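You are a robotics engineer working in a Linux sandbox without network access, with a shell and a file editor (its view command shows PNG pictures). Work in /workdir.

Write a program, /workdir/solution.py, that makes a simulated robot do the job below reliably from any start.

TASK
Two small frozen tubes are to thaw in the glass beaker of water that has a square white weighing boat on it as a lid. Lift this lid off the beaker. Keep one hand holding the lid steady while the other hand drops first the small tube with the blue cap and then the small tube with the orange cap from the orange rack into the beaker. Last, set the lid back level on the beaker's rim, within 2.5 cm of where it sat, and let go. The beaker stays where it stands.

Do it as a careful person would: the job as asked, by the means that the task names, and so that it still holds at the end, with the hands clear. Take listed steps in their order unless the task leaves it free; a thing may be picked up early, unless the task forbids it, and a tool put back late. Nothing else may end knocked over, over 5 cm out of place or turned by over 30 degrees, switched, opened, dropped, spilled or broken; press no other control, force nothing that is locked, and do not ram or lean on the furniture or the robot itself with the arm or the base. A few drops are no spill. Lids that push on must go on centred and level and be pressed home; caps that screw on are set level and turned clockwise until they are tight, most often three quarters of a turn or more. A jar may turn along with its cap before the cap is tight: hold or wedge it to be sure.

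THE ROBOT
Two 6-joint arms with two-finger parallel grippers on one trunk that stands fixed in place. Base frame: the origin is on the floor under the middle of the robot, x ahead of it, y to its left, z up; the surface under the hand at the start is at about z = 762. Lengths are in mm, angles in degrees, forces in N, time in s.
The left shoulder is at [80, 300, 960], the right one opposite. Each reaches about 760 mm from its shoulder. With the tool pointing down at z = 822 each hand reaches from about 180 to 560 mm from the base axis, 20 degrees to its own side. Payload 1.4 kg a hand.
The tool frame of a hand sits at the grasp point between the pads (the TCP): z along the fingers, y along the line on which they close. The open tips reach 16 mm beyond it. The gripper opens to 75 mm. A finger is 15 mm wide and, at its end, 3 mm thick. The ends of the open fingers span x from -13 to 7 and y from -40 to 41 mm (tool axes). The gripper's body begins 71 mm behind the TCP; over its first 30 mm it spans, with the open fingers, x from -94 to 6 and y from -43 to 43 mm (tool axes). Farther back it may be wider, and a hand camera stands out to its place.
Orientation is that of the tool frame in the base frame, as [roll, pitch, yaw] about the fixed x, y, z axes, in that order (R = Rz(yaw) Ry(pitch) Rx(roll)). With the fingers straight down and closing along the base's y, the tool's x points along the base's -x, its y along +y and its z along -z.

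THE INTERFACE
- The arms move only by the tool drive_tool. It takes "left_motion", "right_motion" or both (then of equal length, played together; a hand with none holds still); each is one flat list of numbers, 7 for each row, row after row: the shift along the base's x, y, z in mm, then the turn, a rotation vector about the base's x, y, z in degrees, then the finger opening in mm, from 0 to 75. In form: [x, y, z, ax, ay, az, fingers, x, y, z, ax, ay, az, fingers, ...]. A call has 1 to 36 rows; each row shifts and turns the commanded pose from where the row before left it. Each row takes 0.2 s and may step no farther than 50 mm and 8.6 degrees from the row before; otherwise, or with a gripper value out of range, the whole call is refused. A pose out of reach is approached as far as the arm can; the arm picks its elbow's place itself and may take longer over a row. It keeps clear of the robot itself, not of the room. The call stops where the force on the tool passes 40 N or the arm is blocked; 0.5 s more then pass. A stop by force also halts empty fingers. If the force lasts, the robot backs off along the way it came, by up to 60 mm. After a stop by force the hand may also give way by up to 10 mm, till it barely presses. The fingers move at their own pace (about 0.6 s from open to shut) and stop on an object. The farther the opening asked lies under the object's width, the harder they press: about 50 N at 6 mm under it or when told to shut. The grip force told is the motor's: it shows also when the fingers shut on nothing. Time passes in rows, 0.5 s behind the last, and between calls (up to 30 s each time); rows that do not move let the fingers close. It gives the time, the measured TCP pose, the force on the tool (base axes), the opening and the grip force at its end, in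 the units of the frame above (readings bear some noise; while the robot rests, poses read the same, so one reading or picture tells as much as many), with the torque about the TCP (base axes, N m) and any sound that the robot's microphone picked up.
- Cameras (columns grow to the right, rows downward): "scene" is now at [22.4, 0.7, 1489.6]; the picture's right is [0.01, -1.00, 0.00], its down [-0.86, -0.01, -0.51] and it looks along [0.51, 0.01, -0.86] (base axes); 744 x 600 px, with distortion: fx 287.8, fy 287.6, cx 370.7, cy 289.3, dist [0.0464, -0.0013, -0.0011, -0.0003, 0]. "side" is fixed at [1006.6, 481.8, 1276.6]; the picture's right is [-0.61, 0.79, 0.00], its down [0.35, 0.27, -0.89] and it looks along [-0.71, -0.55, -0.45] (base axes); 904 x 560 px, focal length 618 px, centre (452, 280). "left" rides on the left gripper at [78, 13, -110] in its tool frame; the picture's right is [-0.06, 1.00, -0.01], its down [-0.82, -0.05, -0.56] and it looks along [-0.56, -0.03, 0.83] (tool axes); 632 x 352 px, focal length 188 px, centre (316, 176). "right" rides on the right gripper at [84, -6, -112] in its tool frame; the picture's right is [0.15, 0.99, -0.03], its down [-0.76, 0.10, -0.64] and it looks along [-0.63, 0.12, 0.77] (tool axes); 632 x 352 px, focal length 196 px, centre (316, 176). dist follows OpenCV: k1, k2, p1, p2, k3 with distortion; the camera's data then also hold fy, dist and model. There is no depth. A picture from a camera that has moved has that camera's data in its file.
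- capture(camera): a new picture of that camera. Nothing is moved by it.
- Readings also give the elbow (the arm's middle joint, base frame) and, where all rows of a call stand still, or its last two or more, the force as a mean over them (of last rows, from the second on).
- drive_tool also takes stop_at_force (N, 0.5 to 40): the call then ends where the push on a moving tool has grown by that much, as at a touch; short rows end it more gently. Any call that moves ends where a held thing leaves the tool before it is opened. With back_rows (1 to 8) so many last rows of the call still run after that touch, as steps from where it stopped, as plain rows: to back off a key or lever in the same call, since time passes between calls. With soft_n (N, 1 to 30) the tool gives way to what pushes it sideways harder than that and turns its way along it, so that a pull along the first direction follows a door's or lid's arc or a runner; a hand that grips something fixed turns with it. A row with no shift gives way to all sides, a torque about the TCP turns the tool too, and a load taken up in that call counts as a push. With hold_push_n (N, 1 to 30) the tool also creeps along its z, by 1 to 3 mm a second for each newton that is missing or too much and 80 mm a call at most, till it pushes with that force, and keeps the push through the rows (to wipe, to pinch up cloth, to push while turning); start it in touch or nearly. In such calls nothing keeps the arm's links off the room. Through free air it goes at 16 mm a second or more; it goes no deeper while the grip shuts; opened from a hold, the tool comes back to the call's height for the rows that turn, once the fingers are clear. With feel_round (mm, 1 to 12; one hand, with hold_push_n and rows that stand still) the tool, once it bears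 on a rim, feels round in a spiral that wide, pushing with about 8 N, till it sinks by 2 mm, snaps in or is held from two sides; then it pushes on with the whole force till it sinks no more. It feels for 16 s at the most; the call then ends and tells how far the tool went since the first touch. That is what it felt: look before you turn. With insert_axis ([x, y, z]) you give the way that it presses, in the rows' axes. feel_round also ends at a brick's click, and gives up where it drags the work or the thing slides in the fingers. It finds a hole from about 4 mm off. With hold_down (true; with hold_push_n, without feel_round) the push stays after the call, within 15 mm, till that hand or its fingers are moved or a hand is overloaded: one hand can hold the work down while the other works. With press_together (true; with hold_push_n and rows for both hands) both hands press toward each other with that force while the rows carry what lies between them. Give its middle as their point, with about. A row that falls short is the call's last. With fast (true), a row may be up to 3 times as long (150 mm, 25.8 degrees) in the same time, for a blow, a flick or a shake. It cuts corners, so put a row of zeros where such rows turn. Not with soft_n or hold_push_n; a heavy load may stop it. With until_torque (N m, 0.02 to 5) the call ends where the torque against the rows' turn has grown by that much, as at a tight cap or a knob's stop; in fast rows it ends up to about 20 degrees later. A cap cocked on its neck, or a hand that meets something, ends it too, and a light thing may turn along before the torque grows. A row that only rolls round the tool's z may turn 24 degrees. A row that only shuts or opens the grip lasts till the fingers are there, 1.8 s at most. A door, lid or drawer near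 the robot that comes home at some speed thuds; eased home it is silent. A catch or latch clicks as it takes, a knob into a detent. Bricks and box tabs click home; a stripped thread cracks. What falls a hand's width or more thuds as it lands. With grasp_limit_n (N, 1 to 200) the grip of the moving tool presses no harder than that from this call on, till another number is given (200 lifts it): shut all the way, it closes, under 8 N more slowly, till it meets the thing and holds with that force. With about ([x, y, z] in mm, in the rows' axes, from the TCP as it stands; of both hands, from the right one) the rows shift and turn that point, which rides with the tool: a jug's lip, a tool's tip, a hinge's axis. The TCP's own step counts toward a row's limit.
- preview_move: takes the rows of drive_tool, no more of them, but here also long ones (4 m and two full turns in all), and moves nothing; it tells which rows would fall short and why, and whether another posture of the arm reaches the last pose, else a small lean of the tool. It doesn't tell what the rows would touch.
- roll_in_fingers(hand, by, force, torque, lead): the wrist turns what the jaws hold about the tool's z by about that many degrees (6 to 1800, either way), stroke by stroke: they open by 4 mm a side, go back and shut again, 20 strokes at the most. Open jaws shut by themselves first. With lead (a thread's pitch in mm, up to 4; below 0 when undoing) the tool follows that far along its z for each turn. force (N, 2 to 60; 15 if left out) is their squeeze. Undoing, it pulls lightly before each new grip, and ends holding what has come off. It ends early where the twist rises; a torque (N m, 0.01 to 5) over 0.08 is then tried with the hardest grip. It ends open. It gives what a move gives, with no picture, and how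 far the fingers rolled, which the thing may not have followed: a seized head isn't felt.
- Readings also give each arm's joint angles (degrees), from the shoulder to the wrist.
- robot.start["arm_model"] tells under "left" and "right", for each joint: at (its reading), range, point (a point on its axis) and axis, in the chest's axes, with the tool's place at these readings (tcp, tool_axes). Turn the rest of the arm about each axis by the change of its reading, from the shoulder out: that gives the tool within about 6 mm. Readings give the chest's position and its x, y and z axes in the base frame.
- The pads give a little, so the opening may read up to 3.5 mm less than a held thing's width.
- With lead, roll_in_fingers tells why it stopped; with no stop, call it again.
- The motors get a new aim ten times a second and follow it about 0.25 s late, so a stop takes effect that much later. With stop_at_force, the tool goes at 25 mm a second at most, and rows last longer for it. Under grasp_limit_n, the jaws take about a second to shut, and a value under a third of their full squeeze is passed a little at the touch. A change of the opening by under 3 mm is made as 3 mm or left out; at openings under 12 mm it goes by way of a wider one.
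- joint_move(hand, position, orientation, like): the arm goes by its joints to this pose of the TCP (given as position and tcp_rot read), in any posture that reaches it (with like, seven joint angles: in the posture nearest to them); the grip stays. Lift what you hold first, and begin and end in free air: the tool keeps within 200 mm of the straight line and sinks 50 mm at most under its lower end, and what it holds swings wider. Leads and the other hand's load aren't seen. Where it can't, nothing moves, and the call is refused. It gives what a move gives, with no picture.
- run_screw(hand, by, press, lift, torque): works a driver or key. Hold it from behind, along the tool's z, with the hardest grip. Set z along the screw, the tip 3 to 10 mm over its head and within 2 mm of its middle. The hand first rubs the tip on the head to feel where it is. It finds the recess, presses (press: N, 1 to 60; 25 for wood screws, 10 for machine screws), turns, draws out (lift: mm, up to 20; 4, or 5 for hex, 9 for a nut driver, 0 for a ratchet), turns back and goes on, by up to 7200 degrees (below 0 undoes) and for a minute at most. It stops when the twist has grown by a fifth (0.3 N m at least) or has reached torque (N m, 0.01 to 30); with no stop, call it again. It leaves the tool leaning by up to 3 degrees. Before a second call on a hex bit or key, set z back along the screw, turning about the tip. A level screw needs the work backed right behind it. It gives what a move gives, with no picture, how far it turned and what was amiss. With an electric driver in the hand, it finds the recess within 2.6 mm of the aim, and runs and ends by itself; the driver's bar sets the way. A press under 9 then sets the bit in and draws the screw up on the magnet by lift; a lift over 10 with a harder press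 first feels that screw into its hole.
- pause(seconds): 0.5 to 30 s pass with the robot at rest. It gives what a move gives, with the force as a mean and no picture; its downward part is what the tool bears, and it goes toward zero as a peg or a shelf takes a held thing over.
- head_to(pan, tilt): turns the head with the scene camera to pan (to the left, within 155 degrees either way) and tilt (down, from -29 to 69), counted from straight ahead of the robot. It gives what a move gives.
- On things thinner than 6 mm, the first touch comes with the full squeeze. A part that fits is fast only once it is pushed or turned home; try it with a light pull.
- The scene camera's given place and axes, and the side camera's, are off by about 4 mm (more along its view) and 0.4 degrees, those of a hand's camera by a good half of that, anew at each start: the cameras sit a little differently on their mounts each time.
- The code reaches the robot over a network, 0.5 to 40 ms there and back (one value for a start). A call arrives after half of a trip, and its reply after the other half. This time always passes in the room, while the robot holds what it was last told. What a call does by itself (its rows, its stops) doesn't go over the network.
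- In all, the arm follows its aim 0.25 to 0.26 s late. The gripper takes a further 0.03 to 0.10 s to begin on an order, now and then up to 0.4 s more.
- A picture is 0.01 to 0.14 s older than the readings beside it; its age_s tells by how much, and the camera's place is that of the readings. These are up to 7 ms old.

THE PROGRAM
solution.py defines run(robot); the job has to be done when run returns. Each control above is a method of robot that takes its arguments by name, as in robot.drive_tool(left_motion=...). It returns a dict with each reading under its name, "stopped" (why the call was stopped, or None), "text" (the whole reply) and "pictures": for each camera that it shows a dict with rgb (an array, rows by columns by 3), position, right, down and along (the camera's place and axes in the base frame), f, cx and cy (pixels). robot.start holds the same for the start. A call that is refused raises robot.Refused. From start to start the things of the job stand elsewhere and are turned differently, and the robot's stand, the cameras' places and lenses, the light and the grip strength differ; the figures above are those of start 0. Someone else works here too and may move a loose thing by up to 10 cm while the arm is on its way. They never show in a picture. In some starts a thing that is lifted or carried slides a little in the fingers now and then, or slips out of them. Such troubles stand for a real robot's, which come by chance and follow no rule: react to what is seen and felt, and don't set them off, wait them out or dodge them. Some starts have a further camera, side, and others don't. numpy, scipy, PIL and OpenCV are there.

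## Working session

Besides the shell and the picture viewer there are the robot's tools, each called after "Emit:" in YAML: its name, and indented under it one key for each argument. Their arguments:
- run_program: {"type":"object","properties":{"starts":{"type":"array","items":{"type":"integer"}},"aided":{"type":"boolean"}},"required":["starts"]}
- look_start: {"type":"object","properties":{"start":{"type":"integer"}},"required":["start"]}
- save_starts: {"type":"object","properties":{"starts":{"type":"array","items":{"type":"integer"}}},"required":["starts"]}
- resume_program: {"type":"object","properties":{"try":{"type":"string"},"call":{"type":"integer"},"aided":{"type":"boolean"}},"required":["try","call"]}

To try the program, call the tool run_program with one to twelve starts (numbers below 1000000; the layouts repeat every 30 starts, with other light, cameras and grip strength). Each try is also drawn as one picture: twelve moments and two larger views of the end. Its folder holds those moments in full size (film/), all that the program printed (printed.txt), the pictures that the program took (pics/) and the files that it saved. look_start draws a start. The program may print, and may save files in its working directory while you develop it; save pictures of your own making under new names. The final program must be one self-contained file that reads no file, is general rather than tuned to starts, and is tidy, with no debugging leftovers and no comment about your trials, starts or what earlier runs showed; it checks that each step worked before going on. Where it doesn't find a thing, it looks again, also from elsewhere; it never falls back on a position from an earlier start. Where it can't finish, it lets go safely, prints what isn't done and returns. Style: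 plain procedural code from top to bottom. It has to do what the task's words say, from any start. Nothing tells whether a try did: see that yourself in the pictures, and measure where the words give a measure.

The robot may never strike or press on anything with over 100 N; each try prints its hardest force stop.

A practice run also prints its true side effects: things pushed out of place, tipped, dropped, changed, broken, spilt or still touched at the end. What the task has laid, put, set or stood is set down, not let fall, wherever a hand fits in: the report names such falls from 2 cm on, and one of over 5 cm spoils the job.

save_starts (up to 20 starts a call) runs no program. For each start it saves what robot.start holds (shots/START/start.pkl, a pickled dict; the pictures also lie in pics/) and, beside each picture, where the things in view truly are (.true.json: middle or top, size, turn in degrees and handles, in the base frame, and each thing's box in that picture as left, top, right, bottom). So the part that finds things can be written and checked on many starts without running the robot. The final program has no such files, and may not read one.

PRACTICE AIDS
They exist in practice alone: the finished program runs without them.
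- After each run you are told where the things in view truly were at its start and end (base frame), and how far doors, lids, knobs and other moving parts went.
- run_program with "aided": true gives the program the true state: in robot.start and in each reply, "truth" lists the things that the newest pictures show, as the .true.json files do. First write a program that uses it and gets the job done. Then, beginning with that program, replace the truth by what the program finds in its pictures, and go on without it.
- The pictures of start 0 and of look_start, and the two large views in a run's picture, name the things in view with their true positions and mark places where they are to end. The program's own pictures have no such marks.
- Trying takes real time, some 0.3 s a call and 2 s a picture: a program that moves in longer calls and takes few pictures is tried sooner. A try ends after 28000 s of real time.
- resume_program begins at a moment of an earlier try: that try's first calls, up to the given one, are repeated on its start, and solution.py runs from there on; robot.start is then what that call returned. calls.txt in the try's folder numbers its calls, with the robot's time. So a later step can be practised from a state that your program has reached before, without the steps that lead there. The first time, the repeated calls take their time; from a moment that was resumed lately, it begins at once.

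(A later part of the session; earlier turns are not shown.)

```bash
cd /workdir && cat build.sh && ./build.sh final && wc -l solution.py && cat solution.py | sed -n 1,420p
```

```text
#!/bin/bash
cd /workdir
cat src/[a-y]_*.py > clean.py
if [ "$1" = final ]; then cp clean.py solution.py; else cat clean.py src/z_dev.py $2 > solution.py; fi
python3 -c "import ast;ast.parse(open('solution.py').read())"
1255 solution.py
"""Lift the lid off the beaker, drop the blue and the orange tube in, and put the lid back.

The head camera finds the things roughly. Each hand then measures its own target by fitting the
thing's outline to the pictures of its camera, which also tells how the hand is truly turned.
Lengths are in mm. A pose is a pair (position, rotation matrix) in the base frame.
"""
import itertools

import cv2
import numpy as np
from scipy import ndimage
from scipy.spatial.distance import cdist
from scipy.spatial.transform import Rotation

LID_HAND, TUBE_HAND = "right", "left"
UP = np.array([0.0, 0.0, 1.0])
BENCH_Z = 762.0                      # rough; the cameras measure the true heights
JOINTS = [0, 1, 3, 4, 5, 6]          # the joint readings that move
FRICTION = np.array([0.2, 0.75, 0.5, 0.45, 0.3, 0.3])   # degrees by which they lag behind their command

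# The lid's frame is at the middle of its rim, the rack's on its top face, the beaker's at its mouth.
LID_HALF, LID_CORNER, LID_DEPTH, LID_FOOT = 40.0, 11.5, 20.0, 30.0
LID_SLOPE = 22.0
BEAKER_RADIUS, BEAKER_HEIGHT = 34.0, 90.0
WATER_RADIUS, WATER_FOOT, WATER_TOP = 32.0, -85.0, -46.0
RACK_HALF = np.array([76.0, 40.0, 13.0])
RACK_SLOTS = np.array([(x, y, 0.0) for y in (-24, 0, 24) for x in range(-60, 61, 24)])
HOLE_RADIUS, CAP_RADIUS = 6.0, 6.5
CAP_OVER_RACK, CAP_OVER_FOOT = 22.0, 44.0   # a tube's frame is at the middle of its cap
TUBE_MIDDLE = np.array([0.0, 0.0, -20.0])

SQUEEZE = 15.0                       # N
LID_GAP, TUBE_GAP = (1.0, 6.0), (7.0, 15.0)   # finger openings that tell of a good hold
LIFT = 30.0                          # the lid is carried this high over its seat
ATTEMPTS = 10


class Setback(Exception):
    """A step did not work out; the job goes on with a new look at how things stand."""


# ---------------------------------------------------------------- geometry

def unit(vector):
    return vector / np.maximum(np.linalg.norm(vector, axis=-1, keepdims=True), 1e-9)


def flat(vector):
    return np.asarray(vector) * [1.0, 1.0, 0.0]


def turn(degrees):
    """Rotation matrix of a rotation vector."""
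    return cv2.Rodrigues(np.radians(np.asarray(degrees, float)))[0]


def turn_of(matrix):
    return Rotation.from_matrix(matrix).as_rotvec(degrees=True)


def yaw(degrees):
    return turn(UP * degrees)


def heading_of(vector):
    return np.degrees(np.arctan2(vector[1], vector[0]))


def tilt_of(matrix):
    return np.degrees(np.arccos(np.clip(matrix[2, 2], -1, 1)))


def placed(pose, points):
    return np.asarray(points, float) @ pose[1].T + pose[0]


def shifted(pose, shift):
    return pose[0] + shift, pose[1]


def composed(frame, pose):
    return placed(frame, pose[0]), frame[1] @ pose[1]


def relative(frame, pose):
    return (pose[0] - frame[0]) @ frame[1], frame[1].T @ pose[1]


def distance(first, second):
    return np.linalg.norm(first - second, axis=-1)


def ranked(options):
    return sorted(options, key=lambda option: option[0])


def cheapest(options):
    """Of (cost, item) pairs the item that costs least, or None."""
    return ranked(options)[0][1] if options else None


def circle(count):
    angles = np.arange(count) * 2 * np.pi / count
    return np.stack([np.cos(angles), np.sin(angles), np.zeros(count)], axis=1)


def cylinder(radius, low, high):
    """Points on an upright cylinder."""
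    return np.vstack([circle(12) * radius + z * UP for z in np.linspace(low, high, 3)])


def water_points(beaker):
    return beaker + cylinder(WATER_RADIUS, WATER_FOOT, WATER_TOP)


def tool_turn(heading, pitch):
    """Fingers down, then pitched forward along the heading, closing level."""
    return yaw(heading) @ turn([0, -pitch, 0]) @ np.diag([-1.0, 1.0, -1.0])


def gripper_parts(opening):
    """Corner points of the gripper's convex parts, in the tool frame."""
    sections = [(16, -3, 5, 3), (-10, -14, 7, 9), (-45, -40, 7, 19), (-71, -90, 7, 32)]
    parts = [np.array(list(itertools.product((-94, 6), (-50, 50), (-71, -100))), float)]
    for side in (-1, 1):
        rings = [[(x, side * (opening / 2 + y), z) for x in (back, front) for y in (0, thick)]
                 for z, back, front, thick in sections]
        parts += [np.array(near + far, float) for near, far in zip(rings, rings[1:])]
    return parts


# ---------------------------------------------------------------- cameras

def make_view(picture):
    """Camera data with the picture balanced so that white things are near (1, 1, 1)."""
    rgb = picture["rgb"].astype(np.float32)
    pixels = rgb[::2, ::2].reshape(-1, 3)
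    top = pixels.max(axis=1)
    greys = pixels[(pixels.min(axis=1) > 0.7 * top) & (top > 70) & (top < 245)]
    if len(greys) > 200:
        rgb *= greys.mean() / greys.mean(axis=0)
    rgb /= max(np.percentile(rgb.min(axis=2), 98), 90.0)
    return {"rgb": rgb, "position": np.array(picture["position"], float),
            "axes": np.array([picture["right"], picture["down"], picture["along"]], float),
            "focal": np.array([picture["f"], picture.get("fy", picture["f"])]),
            "centre": np.array([picture["cx"], picture["cy"]]) - 0.5,
            "dist": picture.get("dist"), "hidden": np.zeros(rgb.shape[:2], np.uint8), "tool": None}


def twisted(view, twist):
    """The view of a hand that is turned by this rotation vector (tool axes) about its TCP."""
    if view["tool"] is None:
        return view
    tcp, axes = view["tool"]
    rotation = turn(axes @ twist)
    return dict(view, position=tcp + rotation @ (view["position"] - tcp),
                axes=view["axes"] @ rotation.T, tool=(tcp, rotation @ axes))


def project(view, points):
    local = (points - view["position"]) @ view["axes"].T
    depth = np.maximum(local[..., 2], 1.0)
    x, y = local[..., 0] / depth, local[..., 1] / depth
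    if view["dist"] is not None:
        k1, k2, p1, p2, k3 = view["dist"]
        r2 = np.minimum(x * x + y * y, 2.5)
        gain = 1 + r2 * (k1 + r2 * (k2 + r2 * k3))
        x, y = (x * gain + 2 * p1 * x * y + p2 * (r2 + 2 * x * x),
                y * gain + p1 * (r2 + 2 * y * y) + 2 * p2 * x * y)
    return np.stack([x, y], axis=-1) * view["focal"] + view["centre"]


def sample(image, pixels):
    if image.ndim == 3:
        return np.stack([sample(image[..., k], pixels) for k in range(3)], axis=-1)
    return ndimage.map_coordinates(image, [pixels[..., 1], pixels[..., 0]], order=1, mode="nearest")


def in_sight(view, pixels):
    return ndimage.map_coordinates(view["hidden"], [pixels[..., 1], pixels[..., 0]], order=0, cval=1) == 0


def hull_mask(view, points):
    mask = np.zeros(view["hidden"].shape, np.uint8)
    pixels = np.round(np.clip(project(view, points), -3000, 3000) * 8).astype(np.int32)
    return cv2.fillConvexPoly(mask, cv2.convexHull(pixels), 1, shift=3)


def colours_within(view, points):
    return view["rgb"][hull_mask(view, points) > view["hidden"]]


def without(view, bodies):
    """The view with these convex bodies blotted out."""
    hidden = view["hidden"].copy()
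    for points in bodies:
        hidden |= hull_mask(view, points)
    return dict(view, hidden=hidden)


def mean_over(image, area):
    return cv2.filter2D(image, -1, area / area.sum())


def plane_grid(centre, radius, step):
    ticks = np.arange(-radius, radius + step / 2, step)
    x, y = np.meshgrid(ticks, ticks)
    return np.stack([x, y, 0 * x], axis=-1) + centre


def whiteness(rgb):
    return np.minimum(rgb.min(axis=-1), 1.15) ** 2


def paleness(rgb):
    return np.minimum(rgb.min(axis=-1), 0.8)


def frostiness(rgb):
    """High for a frozen tube's white body, but not for the sheen on a coloured thing."""
    return np.clip(2 * rgb.min(axis=-1) - rgb.max(axis=-1), 0, 0.8)


def orangeness(rgb):
    red, green, blue = np.moveaxis(rgb, -1, 0)
    chroma = np.maximum(red - blue, 0)
    hue = (green - blue) / (chroma + 0.02)
    return chroma * np.clip((0.36 - np.abs(hue - 0.42)) / 0.12, 0, 1)


def tint(rgb, colour):
    """How much of a cap's colour shows: near 1 for the bare cap, a third or more under water."""
    amount = orangeness(rgb) if colour == "orange" else 3.5 * (rgb[..., 2] - rgb[..., :2].max(axis=-1))
    return np.clip(amount / (rgb.max(axis=-1) + 0.15), 0, 1)


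def brilliance(rgb, colour):
    return tint(rgb, colour) * rgb.max(axis=-1)


# ---------------------------------------------------------------- outlines of the things
# Each gives, in the thing's frame and as seen from eye, points on its edges, the edges' directions
# and the directions from bright to dark. pixel is the size of a pixel at the thing.

def lid_outline(eye, pixel):
    straight = LID_HALF - LID_CORNER
    arc = circle(16)[1:4]
    side = np.vstack([[(LID_HALF, y, 0) for y in np.linspace(-straight, straight, 13)],
                      arc * LID_CORNER + [straight, straight, 0]])
    facing = np.vstack([[(1, 0, 0)] * 13, arc])
    points = np.vstack([side @ yaw(angle).T for angle in (0, 90, 180, 270)])
    outward = np.vstack([facing @ yaw(angle).T for angle in (0, 90, 180, 270)])
    along = np.cross(UP, outward)
    # Where only a sliver of the outer wall shows, it blurs into the rim's edge.
    wall = (LID_FOOT - LID_HALF) * outward - LID_DEPTH * UP
    shown = (wall * unit(np.cross(along, eye - points))).sum(axis=1) / pixel
    return points + wall * np.where(shown > 0, np.clip(0.4 - 0.1 * shown, 0, 1), 0)[:, None], along, outward


def box_outline(eye, pixel):
    axes, middle = np.eye(3), -RACK_HALF[2] * UP
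    edges = []
    for k, a, b in itertools.product(range(3), (-1, 1), (-1, 1)):
        first, second = a * axes[k - 1], b * axes[k - 2]
        if ((eye - middle) @ first > RACK_HALF[k - 1]) != ((eye - middle) @ second > RACK_HALF[k - 2]):
            edges += [(middle + (first + second) * RACK_HALF + t * axes[k], axes[k], first + second)
                      for t in np.arange(3 - RACK_HALF[k], RACK_HALF[k] - 2, 4)]
    return np.swapaxes(edges, 0, 1)


def rack_outline(eye, pixel):
    holes = [(slot + HOLE_RADIUS * out, np.cross(UP, out), -out) for slot in RACK_SLOTS for out in circle(6)]
    return np.concatenate([box_outline(eye, pixel), np.swapaxes(holes, 0, 1)], axis=1)


def beaker_outline(eye, pixel):
    """The glass hardly shows, so this is the outline of its pale filling."""
    edges = [(WATER_RADIUS * out + (WATER_FOOT if out @ eye > WATER_RADIUS else WATER_TOP) * UP, np.cross(UP, out), out)
             for out in circle(40)]
    grazing = np.degrees(np.arccos(min(WATER_RADIUS / np.linalg.norm(flat(eye)), 1)))
    for out in (yaw(grazing) @ unit(flat(eye)), yaw(-grazing) @ unit(flat(eye))):
        edges += [(WATER_RADIUS * out + z * UP, UP, out) for z in np.linspace(WATER_FOOT + 4, WATER_TOP - 4, 7)]
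    return np.swapaxes(edges, 0, 1)


# period: the turn after which it looks the same. heights: where its frame may lie over the bench.
# viewing: how far under its frame a hand has to see it, and from how high. by_head, by_hand: the least fit.
LID = {"name": "lid", "shade": whiteness, "coarse": lid_outline, "fine": lid_outline, "period": 90,
       "heights": (110, 80, 50, 20), "viewing": (0, 65), "by_head": 0.8, "by_hand": 0.62}
RACK = {"name": "rack", "shade": orangeness, "coarse": box_outline, "fine": rack_outline, "period": 180,
        "heights": (26,), "viewing": (26, 112), "by_head": 0.6, "by_hand": 0.45}
BEAKER = {"name": "beaker", "shade": paleness, "coarse": beaker_outline, "fine": beaker_outline, "period": 1,
          "heights": (90,), "viewing": (90, 75), "by_head": 0.7, "by_hand": 0.35}


# ---------------------------------------------------------------- finding the things

def outline_in(view, outline, pose):
    eye = (view["position"] - pose[0]) @ pose[1]
    return outline(eye, np.linalg.norm(eye) / view["focal"][0])


def trace_edges(view, shade, outline, pose, reach):
    """Looks across each visible point of the outline for a step from bright to dark."""
    points, along, outward = outline_in(view, outline, pose)
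    pixels = project(view, placed(pose, points))
    normals = unit(project(view, placed(pose, points + 0.5 * along)) - pixels)[:, ::-1] * [1, -1]
    outside = project(view, placed(pose, points + 0.5 * outward)) - pixels
    normals *= np.sign((normals * outside).sum(axis=1))[:, None]
    keep = in_sight(view, pixels + 2 * normals) & in_sight(view, pixels - 2 * normals)
    points, pixels, normals = points[keep], pixels[keep], normals[keep]
    steps = np.arange(-reach - 1, reach + 1.1, 0.5)
    profiles = sample(shade, pixels[:, None] + normals[:, None] * steps[:, None])
    drops, steps = profiles[:, :-4] - profiles[:, 4:], steps[2:-2]
    best = np.clip(np.argmax(drops * (1 - 0.4 * (steps / reach) ** 2), axis=1), 1, len(steps) - 2)
    before, peak, after = (drops[np.arange(len(best)), best + k] for k in (-1, 0, 1))
    offsets = steps[best] + np.clip((before - after) / np.minimum(before - 2 * peak + after, -1e-6) / 4, -0.5, 0.5)
    return points, pixels + normals * offsets[:, None], normals, peak, offsets


def fit_thing(view, shade, thing, guess, leeway, twist_cov):
    """Fits the thing's pose and the hand's twist to the picture.

    leeway holds how far the guess may be off: x, y, z in mm, then turns about them in degrees.
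    """
    prior = np.zeros((9, 9))
    prior[:6, :6] = np.diag(1 / np.square(np.array(leeway, float)))
    prior[6:, 6:] = np.linalg.inv(twist_cov)

    def state(x):
        return twisted(view, x[6:]), (guess[0] + x[:3], turn(x[3:6]) @ guess[1])

    def pixels_of(x, points):
        seen_from, pose = state(x)
        return project(seen_from, placed(pose, points))

    x = np.zeros(9)
    per_mm = view["focal"][0] / np.linalg.norm(view["position"] - guess[0])
    for span in (12, 9, 6, 4, 3, 2, 2, 2):
        reach = max(2.0, round(span * per_mm))
        seen_from, pose = state(x)
        outline = thing["fine" if span < 4 and per_mm > 0.55 else "coarse"]
        points, found, normals, contrast, offsets = trace_edges(seen_from, shade, outline, pose, reach)
        if len(points) < 16:
            return None
        strong = max(np.percentile(contrast, 75), 0.12)
        trust = np.clip(1.5 * contrast / strong, 0, 1) ** 2 * 300 / len(points) / reach ** 2
        for _ in range(4):
            pixels = pixels_of(x, points)
            misses = ((pixels - found) * normals).sum(axis=1)
            slopes = np.array([((pixels_of(x + d, points) - pixels) * normals).sum(axis=1) / 0.02
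                               for d in 0.02 * np.eye(9)])
            weighted = slopes * trust / (1 + (3 * misses / reach) ** 2)
            information = weighted @ slopes.T + prior
            x = x - np.linalg.solve(information, weighted @ misses + prior @ x)
    score = np.mean((np.abs(offsets) < 1.2) & (contrast > 0.25 * strong)) - 0.005 * x @ prior @ x
    return {"pose": state(x)[1], "twist": x[6:], "twist_cov": np.linalg.inv(information)[6:, 6:], "score": score}


def rough_places(view, shade, thing, centre, radius):
    """Upright poses around centre at which the picture is bright inside the outline and dark outside."""
    step, half = 3.0, 45
    grid = plane_grid(centre, radius + 90, step)
    pixels = project(view, grid)
    visible = in_sight(view, pixels).astype(np.float32)
    top_view = sample(shade, pixels) * visible
    angles, scores = np.arange(0, thing["period"], 7.5), []
    for angle in angles:
        pose = centre, yaw(angle)
        rays = placed(pose, outline_in(view, thing["coarse"], pose)[0]) - view["position"]
        on_plane = view["position"] - centre + rays * (centre[2] - view["position"][2]) / rays[:, 2:]
        corners = cv2.convexHull(np.round(on_plane[:, :2] / step + half).astype(np.int32))
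        shape = cv2.fillConvexPoly(np.zeros((2 * half + 1,) * 2, np.float32), corners, 1.0)
        inside = cv2.erode(shape, np.ones((3, 3)))
        around = cv2.dilate(shape, cv2.getStructuringElement(cv2.MORPH_ELLIPSE, (9, 9))) - shape
        inner, outer = (mean_over(top_view, area) / np.maximum(mean_over(visible, area), 0.5)
                        for area in (inside, around))
        scores.append(inner - outer)
    best = np.max(scores, axis=0) * (np.linalg.norm(grid - centre, axis=2) <= radius)
    places = []
    for _ in range(4):
        cell = np.unravel_index(best.argmax(), best.shape)
        if best[cell] > 0.12:
            places.append((best[cell], (grid[cell], yaw(angles[np.argmax(scores, axis=0)[cell]]))))
        best[np.linalg.norm(grid - grid[cell], axis=2) < 30] = 0
    return places


def search(view, thing, centres, radius, twist_cov, height_leeway, tilt_leeway=0.5):
    """The best fit of the thing within radius of one of the centres, or None."""
    shade, enough = thing["shade"](view["rgb"]), thing["by_head" if view["tool"] is None else "by_hand"]
    fits = []
    for centre in centres:
        for contrast, guess in rough_places(view, shade, thing, centre, radius):
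            fit = fit_thing(view, shade, thing, guess, (25, 25, height_leeway, tilt_leeway, tilt_leeway, 15), twist_cov)
            if fit and fit["score"] > enough:
                fits.append((-fit["score"] - contrast, fit))
    return cheapest(fits)


def read_rack(view, rack):
    """The caps that stand in the rack, as (place in the rack's frame, colour)."""
    caps = []
    for slot in sorted(RACK_SLOTS + CAP_OVER_RACK * UP, key=lambda p: distance(placed(rack, p), view["position"])):
        cap = placed(rack, slot)
        body = colours_within(without(view, [cap + cylinder(CAP_RADIUS, -4.5, 4.5)]), cap + cylinder(4.0, -19, -6))
        core = colours_within(view, cap + cylinder(4.5, -3, 3))
        if len(body) > 3 and len(core) > 3 and np.mean(body.min(axis=1) > 0.55 * body.max(axis=1)) > 0.6:
            caps.append((slot, np.median(core, axis=0)))
            view = without(view, [cap + cylinder(CAP_RADIUS + 1, -CAP_OVER_RACK, 5.5)])
    return caps


def lying_tube(view, colour, centre, radius):
    """The pose of a tube that lies at the height of centre and within radius of it, or None."""
    grid, patch = plane_grid(centre, radius + 48, 1.5), plane_grid(np.zeros(3), 48, 1.5)
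    pixels = project(view, grid)
    rgb, visible = sample(view["rgb"], pixels), in_sight(view, pixels)
    coloured, pale, options = brilliance(rgb, colour) * visible, frostiness(rgb), []
    for heading in range(0, 360, 6):
```

```bash
cd /workdir && sed -n 420,850p solution.py
```

```text
    for heading in range(0, 360, 6):
        along, across, _ = np.moveaxis(patch @ yaw(heading), -1, 0)
        left, middle, right = ((np.abs(along + 24) < 18) & (np.abs(across - out) < 3.5) for out in (11, 0, -11))
        cap, body = mean_over(coloured, (np.abs(along) < 4) & (np.abs(across) < 5)), mean_over(pale * visible, middle)
        contrast = body - np.maximum(mean_over(pale, left), mean_over(pale, right))
        score = cap * contrast * ((cap > 0.12) & (body > 0.45) & (contrast > 0.22) & (distance(grid, centre) < radius))
        if score.max() > 0:
            options.append((-score.max(), (grid.reshape(-1, 3)[score.argmax()], yaw(heading) @ turn([0, 90, 0]))))
    if not options:
        return None
    # The camera sees the tube's top, which lines up with a point farther along its axis.
    place, rotation = cheapest(options)
    endwise = unit(place - view["position"]) @ rotation[:, 2]
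    return place - CAP_RADIUS * endwise / np.sqrt(1 - endwise ** 2) * rotation[:, 2], rotation


def shows_cap_in_water(view, beaker, colour):
    colours = colours_within(view, water_points(beaker))
    pixel = distance(beaker + WATER_TOP * UP, view["position"]) / view["focal"][0]
    return np.sum(tint(colours, colour) > 0.28) >= max(20 / pixel ** 2, 2)


# ---------------------------------------------------------------- the arms

def read_pose(reading, hand):
    return (np.array(reading[hand + "_position"], float),
            Rotation.from_euler("xyz", reading[hand + "_tcp_rot"], degrees=True).as_matrix())


def make_arm(start, hand):
    """The arm's model, and what is learnt about it on the way."""
    model, chest = start["arm_model"][hand], np.array(start["chest position"])
    pose = read_pose(start, hand)
    picture = start["pictures"][hand]
    low, high = np.array(model["range"])[JOINTS].T
    return {"name": hand, "at": np.array(model["at"])[JOINTS],
            "low": low + [2, 2, 22, 2, 2, 2], "high": high - 2,   # the elbow keeps short of being stretched
            "points": np.array(model["point"])[JOINTS] + chest, "axes": unit(np.array(model["axis"])[JOINTS]),
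            "tool": (np.array(model["tcp"]) + chest, turn(turn_of(np.array(model["tool_axes"]).T))),
            "camera": ((picture["position"] - pose[0]) @ pose[1],
                       np.array([picture["right"], picture["down"], picture["along"]]) @ pose[1]),
            "field": np.array([picture["cx"], picture["cy"]]) / picture["f"],
            "aim": pose,                               # the commanded pose
            "lead": np.array([-FRICTION, FRICTION]),   # how far a joint's command must lead, each way
            "opening": 75.0,
            "load": None,                              # the held thing's pose in the tool frame
            "last_held": None,                         # where that thing last was in the fingers
            "twist": np.zeros(3), "twist_cov": 9.0 * np.eye(3),   # true against read turn of the tool
            "seen": {},                                # the things' poses by this hand's camera
            "offset": np.zeros(3)}                     # a place by this hand's camera less that by the head's


def forward(arm, joints):
    """The tool's pose, and the joints' places and axes."""
    frame, points, axes = (np.zeros(3), np.eye(3)), [], []
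    for point, axis, angle in zip(arm["points"], arm["axes"], joints - arm["at"]):
        points.append(placed(frame, point))
        axes.append(frame[1] @ axis)
        rotation = turn(axis * angle)
        frame = placed(frame, point - rotation @ point), frame[1] @ rotation
    return (placed(frame, arm["tool"][0]), frame[1] @ arm["tool"][1]), np.array(points), np.array(axes)


def solve(arm, pose, joints):
    """Joint angles that come nearest to the pose, and by how much they miss it."""
    wanted, joints = pose[1] @ turn(-arm["twist"]), np.clip(joints, arm["low"], arm["high"])
    for _ in range(30):
        (position, rotation), points, axes = forward(arm, joints)
        miss = np.r_[pose[0] - position, 200 * np.radians(turn_of(wanted @ rotation.T))]
        if np.linalg.norm(miss) < 0.05:
            break
        slopes = np.hstack([np.cross(axes, position - points), 200 * axes])
        for _ in range(3):
            step = np.degrees(np.linalg.solve(slopes @ slopes.T + 25 * np.eye(6), slopes @ miss))
            slopes[np.where(step < 0, joints <= arm["low"], joints >= arm["high"])] = 0
        if np.abs(step).max() < 0.005:
            break
        joints = np.clip(joints + step * min(1, 20 / np.abs(step).max()), arm["low"], arm["high"])
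    return joints, np.linalg.norm(miss)


def room_in_joints(arm, pose):
    """Degrees left to the nearest joint limit or to a stretched elbow; below 0 out of reach."""
    joints, miss = solve(arm, pose, np.array([0.0, 35, 80, 25, 90, 0]))
    if miss > 0.5:
        return -1.0
    return min((joints - arm["low"] - [0, 0, 8, 0, 0, 0]).min(), (arm["high"] - joints).min())


def hand_pose(rig, arm):
    position, rotation = read_pose(rig["reading"], arm["name"])
    return position, rotation @ turn(arm["twist"])


def hand_joints(rig, arm):
    return np.array(rig["reading"][arm["name"] + "_joint angles"])[JOINTS]


def finger_gap(rig, arm):
    return rig["reading"][arm["name"] + "_width"]


def holds(rig, arm):
    if finger_gap(rig, arm) < LID_GAP[0]:
        arm["load"] = None
    return arm["load"] is not None


def reset_aim(rig, arm):
    """Takes the measured pose for the commanded one."""
    arm["aim"], arm["lead"] = read_pose(rig["reading"], arm["name"]), np.array([-FRICTION, FRICTION])


def drive(rig, arm, aims):
    """Commands these poses, one a row."""
    rows, fell_short = [], False
    for last, aim in zip([arm["aim"]] + aims, aims):
        shift, spin = aim[0] - last[0], turn_of(aim[1] @ last[1].T)
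        count = int(max(np.linalg.norm(shift) / 48, np.linalg.norm(spin) / 8.3)) + 1
        rows += [[*shift / count, *spin / count, arm["opening"]]] * count
    for first in range(0, len(rows), 36):
        motion = {arm["name"] + "_motion": np.ravel(rows[first:first + 36]).tolist()}
        rig["reading"] = rig["robot"].drive_tool(grasp_limit_n=SQUEEZE, **motion)
        arm["aim"] = aims[-1]
        fell_short = fell_short or "out of reach" in rig["reading"]["text"]
        if fell_short or rig["reading"]["stopped"]:
            reset_aim(rig, arm)
        if arm["load"]:
            arm["last_held"] = placed(hand_pose(rig, arm), arm["load"][0])
        if rig["reading"]["stopped"]:
            raise Setback(rig["reading"]["stopped"])
    if arm["load"] and not holds(rig, arm):
        raise Setback(f"the {arm['name']} hand lost what it held")


def move(rig, arm, poses, step=25.0):
    """Goes straight from pose to pose by step a row, leading each joint by its friction."""
    corners = [hand_pose(rig, arm)] + list(poses)
    legs = [(b[0] - a[0], turn_of(b[1] @ a[1].T)) for a, b in zip(corners, corners[1:])]
    marks = np.cumsum([0] + [max(np.linalg.norm(shift), 5 * np.linalg.norm(spin), 0.01) for shift, spin in legs])
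    count = int(marks[-1] / step) + 3
    pace = np.minimum(np.minimum(np.arange(count) + 1, count - np.arange(count)), 3)
    joints, push, aims = hand_joints(rig, arm), np.zeros(6), []
    middle, half = arm["lead"].mean(axis=0), (arm["lead"][1] - arm["lead"][0]) / 2
    for along in np.interp(np.cumsum(pace) / pace.sum() * marks[-1], marks, np.arange(len(marks))):
        k = min(int(along), len(legs) - 1)
        pose = corners[k][0] + (along - k) * legs[k][0], turn((along - k) * legs[k][1]) @ corners[k][1]
        following, miss = solve(arm, pose, joints)
        if miss > 25:
            raise Setback(f"the way of the {arm['name']} hand leads out of its reach")
        push, joints = np.clip(push + (following - joints) / 0.25, -1, 1), following
        aims.append(forward(arm, joints + middle + push * half)[0])
    drive(rig, arm, aims + aims[-1:] + [forward(arm, joints + middle)[0]])
    short = np.clip(joints - hand_joints(rig, arm), -1, 1)
    arm["lead"] = np.clip(arm["lead"] + 0.4 * short * [push < -0.99, push > 0.99], [[-2], [0]], [[0], [2]])


def settle(rig, arm, pose, within=2.0, step=8.0):
    """Goes to the pose and corrects until the readings agree with it."""
    for slack in np.arange(0, 2.5, 0.4):
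        move(rig, arm, [pose], step)
        miss = distance(hand_pose(rig, arm)[0], pose[0])
        if miss < within + slack:
            return
        if miss > within + 6 and slack > 0.5:
            raise Setback(f"the {arm['name']} hand stays {miss:.0f} mm from where it should go")


def touch_down(rig, arm, pose):
    """Aims a little under the pose, so that the soft arm comes to rest on what lies there."""
    lead = arm["lead"]
    move(rig, arm, [shifted(pose, -4 * UP)], 5)
    arm["lead"] = lead


def set_fingers(rig, arm, opening):
    arm["opening"], arm["load"] = opening, None
    drive(rig, arm, [arm["aim"]] * 3)


def grip(rig, arm, pose, name, gap):
    """Shuts the fingers on the thing at this pose."""
    opening, arm["last_held"] = arm["opening"], pose[0]
    rig["touched"].add(name)
    set_fingers(rig, arm, 0.0)
    if not gap[0] < finger_gap(rig, arm) < gap[1]:
        set_fingers(rig, arm, opening)
        raise Setback(f"the {arm['name']} hand got no good hold")
    arm["load"] = relative(hand_pose(rig, arm), pose)


# ---------------------------------------------------------------- looking

def head_view(rig, pan=0, tilt=54):
    if rig["head"] != (pan, tilt):
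        rig["reading"], rig["head"] = rig["robot"].head_to(pan=pan, tilt=tilt), (pan, tilt)
    return make_view(rig["robot"].capture(camera="scene")["pictures"]["scene"])


def hand_view(rig, arm):
    view = make_view(rig["robot"].capture(camera=arm["name"])["pictures"][arm["name"]])
    view["tool"] = read_pose(rig["reading"], arm["name"])
    view = without(view, placed(view["tool"], gripper_parts(finger_gap(rig, arm))))
    view["hidden"] = cv2.dilate(view["hidden"], np.ones((5, 5)))
    return twisted(view, arm["twist"])


def aligned(thing, pose, expected):
    """Of the turns in which the thing looks the same, the one nearest to the expected; upright if nearly so."""
    periods = round(heading_of((expected[1].T @ pose[1])[:, 0]) / thing["period"])
    rotation = pose[1] @ yaw(-periods * thing["period"])
    return pose[0], yaw(heading_of(rotation[:, 0])) if tilt_of(rotation) < 4 else rotation


def known_pose(rig, arm, thing):
    return arm["seen"].get(thing["name"]) or shifted(rig["seen"][thing["name"]], arm["offset"])


def survey(rig, thing):
    """Finds the thing with the head's camera, at first anywhere, later on around its last place."""
    last = rig["seen"].get(thing["name"])
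    centre, radius = (flat(last[0]), 330 if thing is LID else 150) if last else (np.array([540.0, 0, 0]), 480)
    heights = thing["heights"] if last else thing["heights"][:1]
    for pan, tilt in ((0, 54), (20, 50), (-20, 50)):
        view = head_view(rig, pan, tilt)
        fit = search(view, thing, [centre + (BENCH_Z + height) * UP for height in heights], radius, np.eye(3), 0.1)
        if fit:
            rig["seen"][thing["name"]] = aligned(thing, fit["pose"], last or fit["pose"])
            rig["missing"].discard(thing["name"])
            for arm in (rig["holder"], rig["dropper"]):
                if distance(known_pose(rig, arm, thing)[0], fit["pose"][0] + arm["offset"]) > 12:
                    del arm["seen"][thing["name"]]
            return
    raise Setback(f"the {thing['name']} is nowhere to be seen")


def note_fit(rig, arm, thing, fit):
    """Takes what a hand's camera has measured for the thing's pose and the hand's twist."""
    if fit is None:
        rig["missing"].add(thing["name"])
        raise Setback(f"the {arm['name']} hand does not see the {thing['name']}")
    expected = known_pose(rig, arm, thing)
    pose = aligned(thing, fit["pose"], expected)
    if not arm["offset"].any() and distance(pose[0], expected[0]) < 40:
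        arm["offset"] = pose[0] - expected[0]
    if thing is not BEAKER:
        arm["twist"], arm["twist_cov"] = arm["twist"] + fit["twist"], fit["twist_cov"] + 0.1 * np.eye(3)
    arm["seen"][thing["name"]] = pose
    return pose


def measure(rig, arm, thing, view):
    """Finds a standing thing in a hand's view. Gives its pose, and the view as the hand is truly turned."""
    centres = [known_pose(rig, arm, thing)[0] + rise * UP for rise in (0, -11, 11)]
    if thing is BEAKER:
        fit = search(view, thing, centres[:1], 35 + 15 * (rig["setbacks"] % 3), 0.02 * np.eye(3), 1.5)
    elif thing is LID and "lid" in rig["touched"]:
        fit = search(view, thing, centres[:1], 70, arm["twist_cov"], 15, 10)
    else:
        fit = search(view, thing, centres, 125, arm["twist_cov"], 8)
    return note_fit(rig, arm, thing, fit), twisted(view, fit["twist"])


def check_beaker(rig, arm, view):
    """Makes sure that the beaker still stands where the lid was taken from it."""
    beaker = known_pose(rig, arm, BEAKER)[0]
    fit = search(view, BEAKER, [beaker], 35, 0.02 * np.eye(3), 1.5)
    if fit is None or distance(flat(fit["pose"][0]), flat(beaker)) > 12:
        rig["missing"].add("beaker")
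        raise Setback("the beaker does not show in its place under the lid")


def edge_on(view, pose):
    """Whether the camera is too low to measure the top face of a thing at this pose."""
    return (view["position"] - pose[0]) @ pose[1][:, 2] < 15


def track(rig, arm, thing, leeway):
    """Measures the thing again from closer by. Gives None if it is no longer there."""
    view, expected = hand_view(rig, arm), known_pose(rig, arm, thing)
    if edge_on(view, expected):
        return expected
    water = water_points(known_pose(rig, arm, BEAKER)[0])
    if distance(water.mean(axis=0), view["position"]) < distance(expected[0], view["position"]):
        view = without(view, [water])
    tilt_leeway = 2.0 if tilt_of(expected[1]) > 1 else 0.5
    fit = fit_thing(view, thing["shade"](view["rgb"]), thing, expected,
                    (leeway, leeway, 2.5, tilt_leeway, tilt_leeway, 1), arm["twist_cov"])
    if fit is None or fit["score"] < thing["by_hand"]:
        return None
    rival = search(view, thing, [expected[0]], 60, arm["twist_cov"], 2.5)
    if rival and rival["score"] > fit["score"] and distance(rival["pose"][0], fit["pose"][0]) > 15:
        return None
    return note_fit(rig, arm, thing, fit)


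def look_at_held_lid(rig, arm):
    """Measures how the lid lies in the fingers. Gives the view with the lid blotted out."""
    view = hand_view(rig, arm)
    shade, fits = whiteness(view["rgb"]), []
    for slip in (0, -12, 12, -25, 25, -40, 40):
        guess = composed(view["tool"], composed((np.zeros(3), turn([0, slip, 0])), arm["load"]))
        fit = fit_thing(view, shade, LID, guess, (3, 3, 3, 3, 3, 3), 1e-4 * np.eye(3))
        if fit and fit["score"] > LID["by_hand"] and not edge_on(view, composed(view["tool"], arm["load"])):
            fits.append((0.05 * (slip != 0) - fit["score"], relative(view["tool"], fit["pose"])))
    arm["load"] = cheapest(fits) or arm["load"]
    return without(view, [placed(composed(view["tool"], arm["load"]), 1.06 * lid_points())])


def look_into_beaker(rig, arm, beaker):
    """How far from this place the beaker stands, as seen from right over its mouth."""
    view = hand_view(rig, arm)
    water = colours_within(view, water_points(beaker))
    if len(water) > 300 and np.mean(water.max(axis=1) > 0.25) < 0.6:
        raise Setback("the beaker is no longer under the tube")
    shade, shifts = paleness(view["rgb"]), [(-0.45, np.zeros(3))]
    for sideways in (0, -12, 12):
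        guess = beaker + sideways * view["tool"][1][:, 1], np.eye(3)
        fit = fit_thing(view, shade, BEAKER, guess, (10, 10, 6, 0.5, 0.5, 1), 0.02 * np.eye(3))
        if fit:
            shifts.append((-fit["score"], fit["pose"][0] - beaker))
    return np.clip(cheapest(shifts), [-20, -20, 0], [20, 20, 10])


def over_beaker(rig, place):
    return distance(flat(place), flat(known_pose(rig, rig["dropper"], BEAKER)[0])) < BEAKER_RADIUS


def over_rack(rig, place):
    rack = known_pose(rig, rig["dropper"], RACK)
    return np.all(np.abs((place - rack[0]) @ rack[1])[:2] < RACK_HALF[:2])


def other_tubes(rig):
    """Points around each of the tubes that are to stay in the rack for now."""
    rack = known_pose(rig, rig["dropper"], RACK)
    return [placed(rack, slot + cylinder(CAP_RADIUS + 1.5, -CAP_OVER_RACK - 3, 7)) for slot in rig["others"]]


def spot_fallen_tube(rig, colour, near):
    """Looks with the head around this place for a tube that lies where nothing lay at first."""
    arm, view = rig["dropper"], head_view(rig)
    rack, beaker = known_pose(rig, arm, RACK)[0], known_pose(rig, arm, BEAKER)[0]
    changed = cv2.blur(np.abs(view["rgb"] - rig["overview"]["rgb"]).max(axis=2), (2, 2)) > 0.15
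    view["hidden"] = 1 - cv2.dilate(changed.astype(np.uint8), np.ones((7, 7)))
    view["position"] = view["position"] + arm["offset"]
    view = without(view, other_tubes(rig) + [beaker + cylinder(BEAKER_RADIUS, WATER_FOOT, WATER_TOP)])
    tube = lying_tube(view, colour, rack + CAP_RADIUS * UP, 100)
    if tube and over_rack(rig, placed(tube, TUBE_MIDDLE)) and distance(flat(tube[0]), flat(near)) < 120:
        return tube
    return lying_tube(view, colour, flat(near) + (rack[2] - 2 * RACK_HALF[2] + CAP_RADIUS) * UP, 300)


# ---------------------------------------------------------------- planning

def hand_points(arm, opening):
    """Points on the hand's surface, in the tool frame."""
    parts = gripper_parts(opening)
    between = [part[:4] * share + part[4:] * (1 - share) for part in parts for share in (0.25, 0.5, 0.75)]
    camera = arm["camera"][0] + np.array(list(itertools.product((-14, 14), repeat=3)))
    wrist = [circle(8) * radius + [x, 0, z] for x, z, radius in ((-44, -135, 35), (-65, -180, 55), (-50, -240, 50))]
    return np.vstack(parts + between + [camera] + wrist)


def lid_points():
    rim = lid_outline(1000 * UP, 1.0)[0]
    return np.vstack([rim, rim * LID_FOOT / LID_HALF - LID_DEPTH * UP])


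def tube_points():
    return cylinder(CAP_RADIUS, -CAP_OVER_FOOT, 5)


def clearance(rig, arm, points):
    """The least distance of these points from the bench, the beaker's wall and the filled rack."""
    beaker, rack = known_pose(rig, arm, BEAKER)[0], known_pose(rig, arm, RACK)
    out, up = np.linalg.norm(flat(points - beaker), axis=1), points[:, 2] - beaker[2]
    beyond = np.abs((points - rack[0]) @ rack[1]) - [RACK_HALF[0], RACK_HALF[1], CAP_OVER_RACK + 5]
    return min(np.hypot(out - BEAKER_RADIUS + 1, np.maximum(up, 0)).min(), up.min() + BEAKER_HEIGHT,
               np.linalg.norm(np.maximum(beyond, 0), axis=1).min())


def body_clearance(rig, arm, pose):
    """The clearance of the hand behind its fingertips."""
    points = hand_points(arm, 36)
    return clearance(rig, arm, placed(pose, points[points[:, 2] < -40]))


def outward_from(arm, place):
    return unit(flat(place - arm["points"][0]))


def reach_pose(arm, place, least_pitch):
    """The tool at this place, pitched no farther forward than the reach demands."""
    heading = heading_of(outward_from(arm, place))
    poses = [(place, tool_turn(heading, pitch)) for pitch in np.arange(least_pitch, 92, 2.5)]
    return next((pose for pose in poses if room_in_joints(arm, pose) > 8), poses[-1])


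def viewing_pose(arm, target, depth, height):
    """A pose this high over the target from which the hand's camera sees it down to this depth."""
    outward = outward_from(arm, target)
    for back in range(40, 260, 15):
        pose = reach_pose(arm, target - back * outward + height * UP, 15)
        local = arm["camera"][1] @ ((target - 45 * outward - depth * UP - pose[0]) @ pose[1] - arm["camera"][0])
        if np.all(np.abs(local[:2]) < 0.72 * arm["field"] * local[2]):
            break
    return pose


def swung(arm, pose, place):
    """The level pose that a thing has when the arm has swung it from pose to place."""
    swing = heading_of(outward_from(arm, place)) - heading_of(outward_from(arm, pose[0]))
    return place, yaw(heading_of(pose[1][:, 0]) + swing)


def carrying_pose(rig, arm, place):
    """The tool's pose that holds the lid level at this place."""
    tool = hand_pose(rig, arm)
    lid = composed(tool, arm["load"])
    return composed(swung(arm, lid, place), relative(lid, tool))


def lid_seat(rig):
    return known_pose(rig, rig["holder"], BEAKER)[0] + LID_DEPTH * UP


def clutter(rig, arm, place):
    """The share of the ground under this place that is not bare, dark bench."""
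    view = rig["overview"]
    pixels = project(view, plane_grid(flat(place - arm["offset"]) + BENCH_Z * UP, 84, 7))
```

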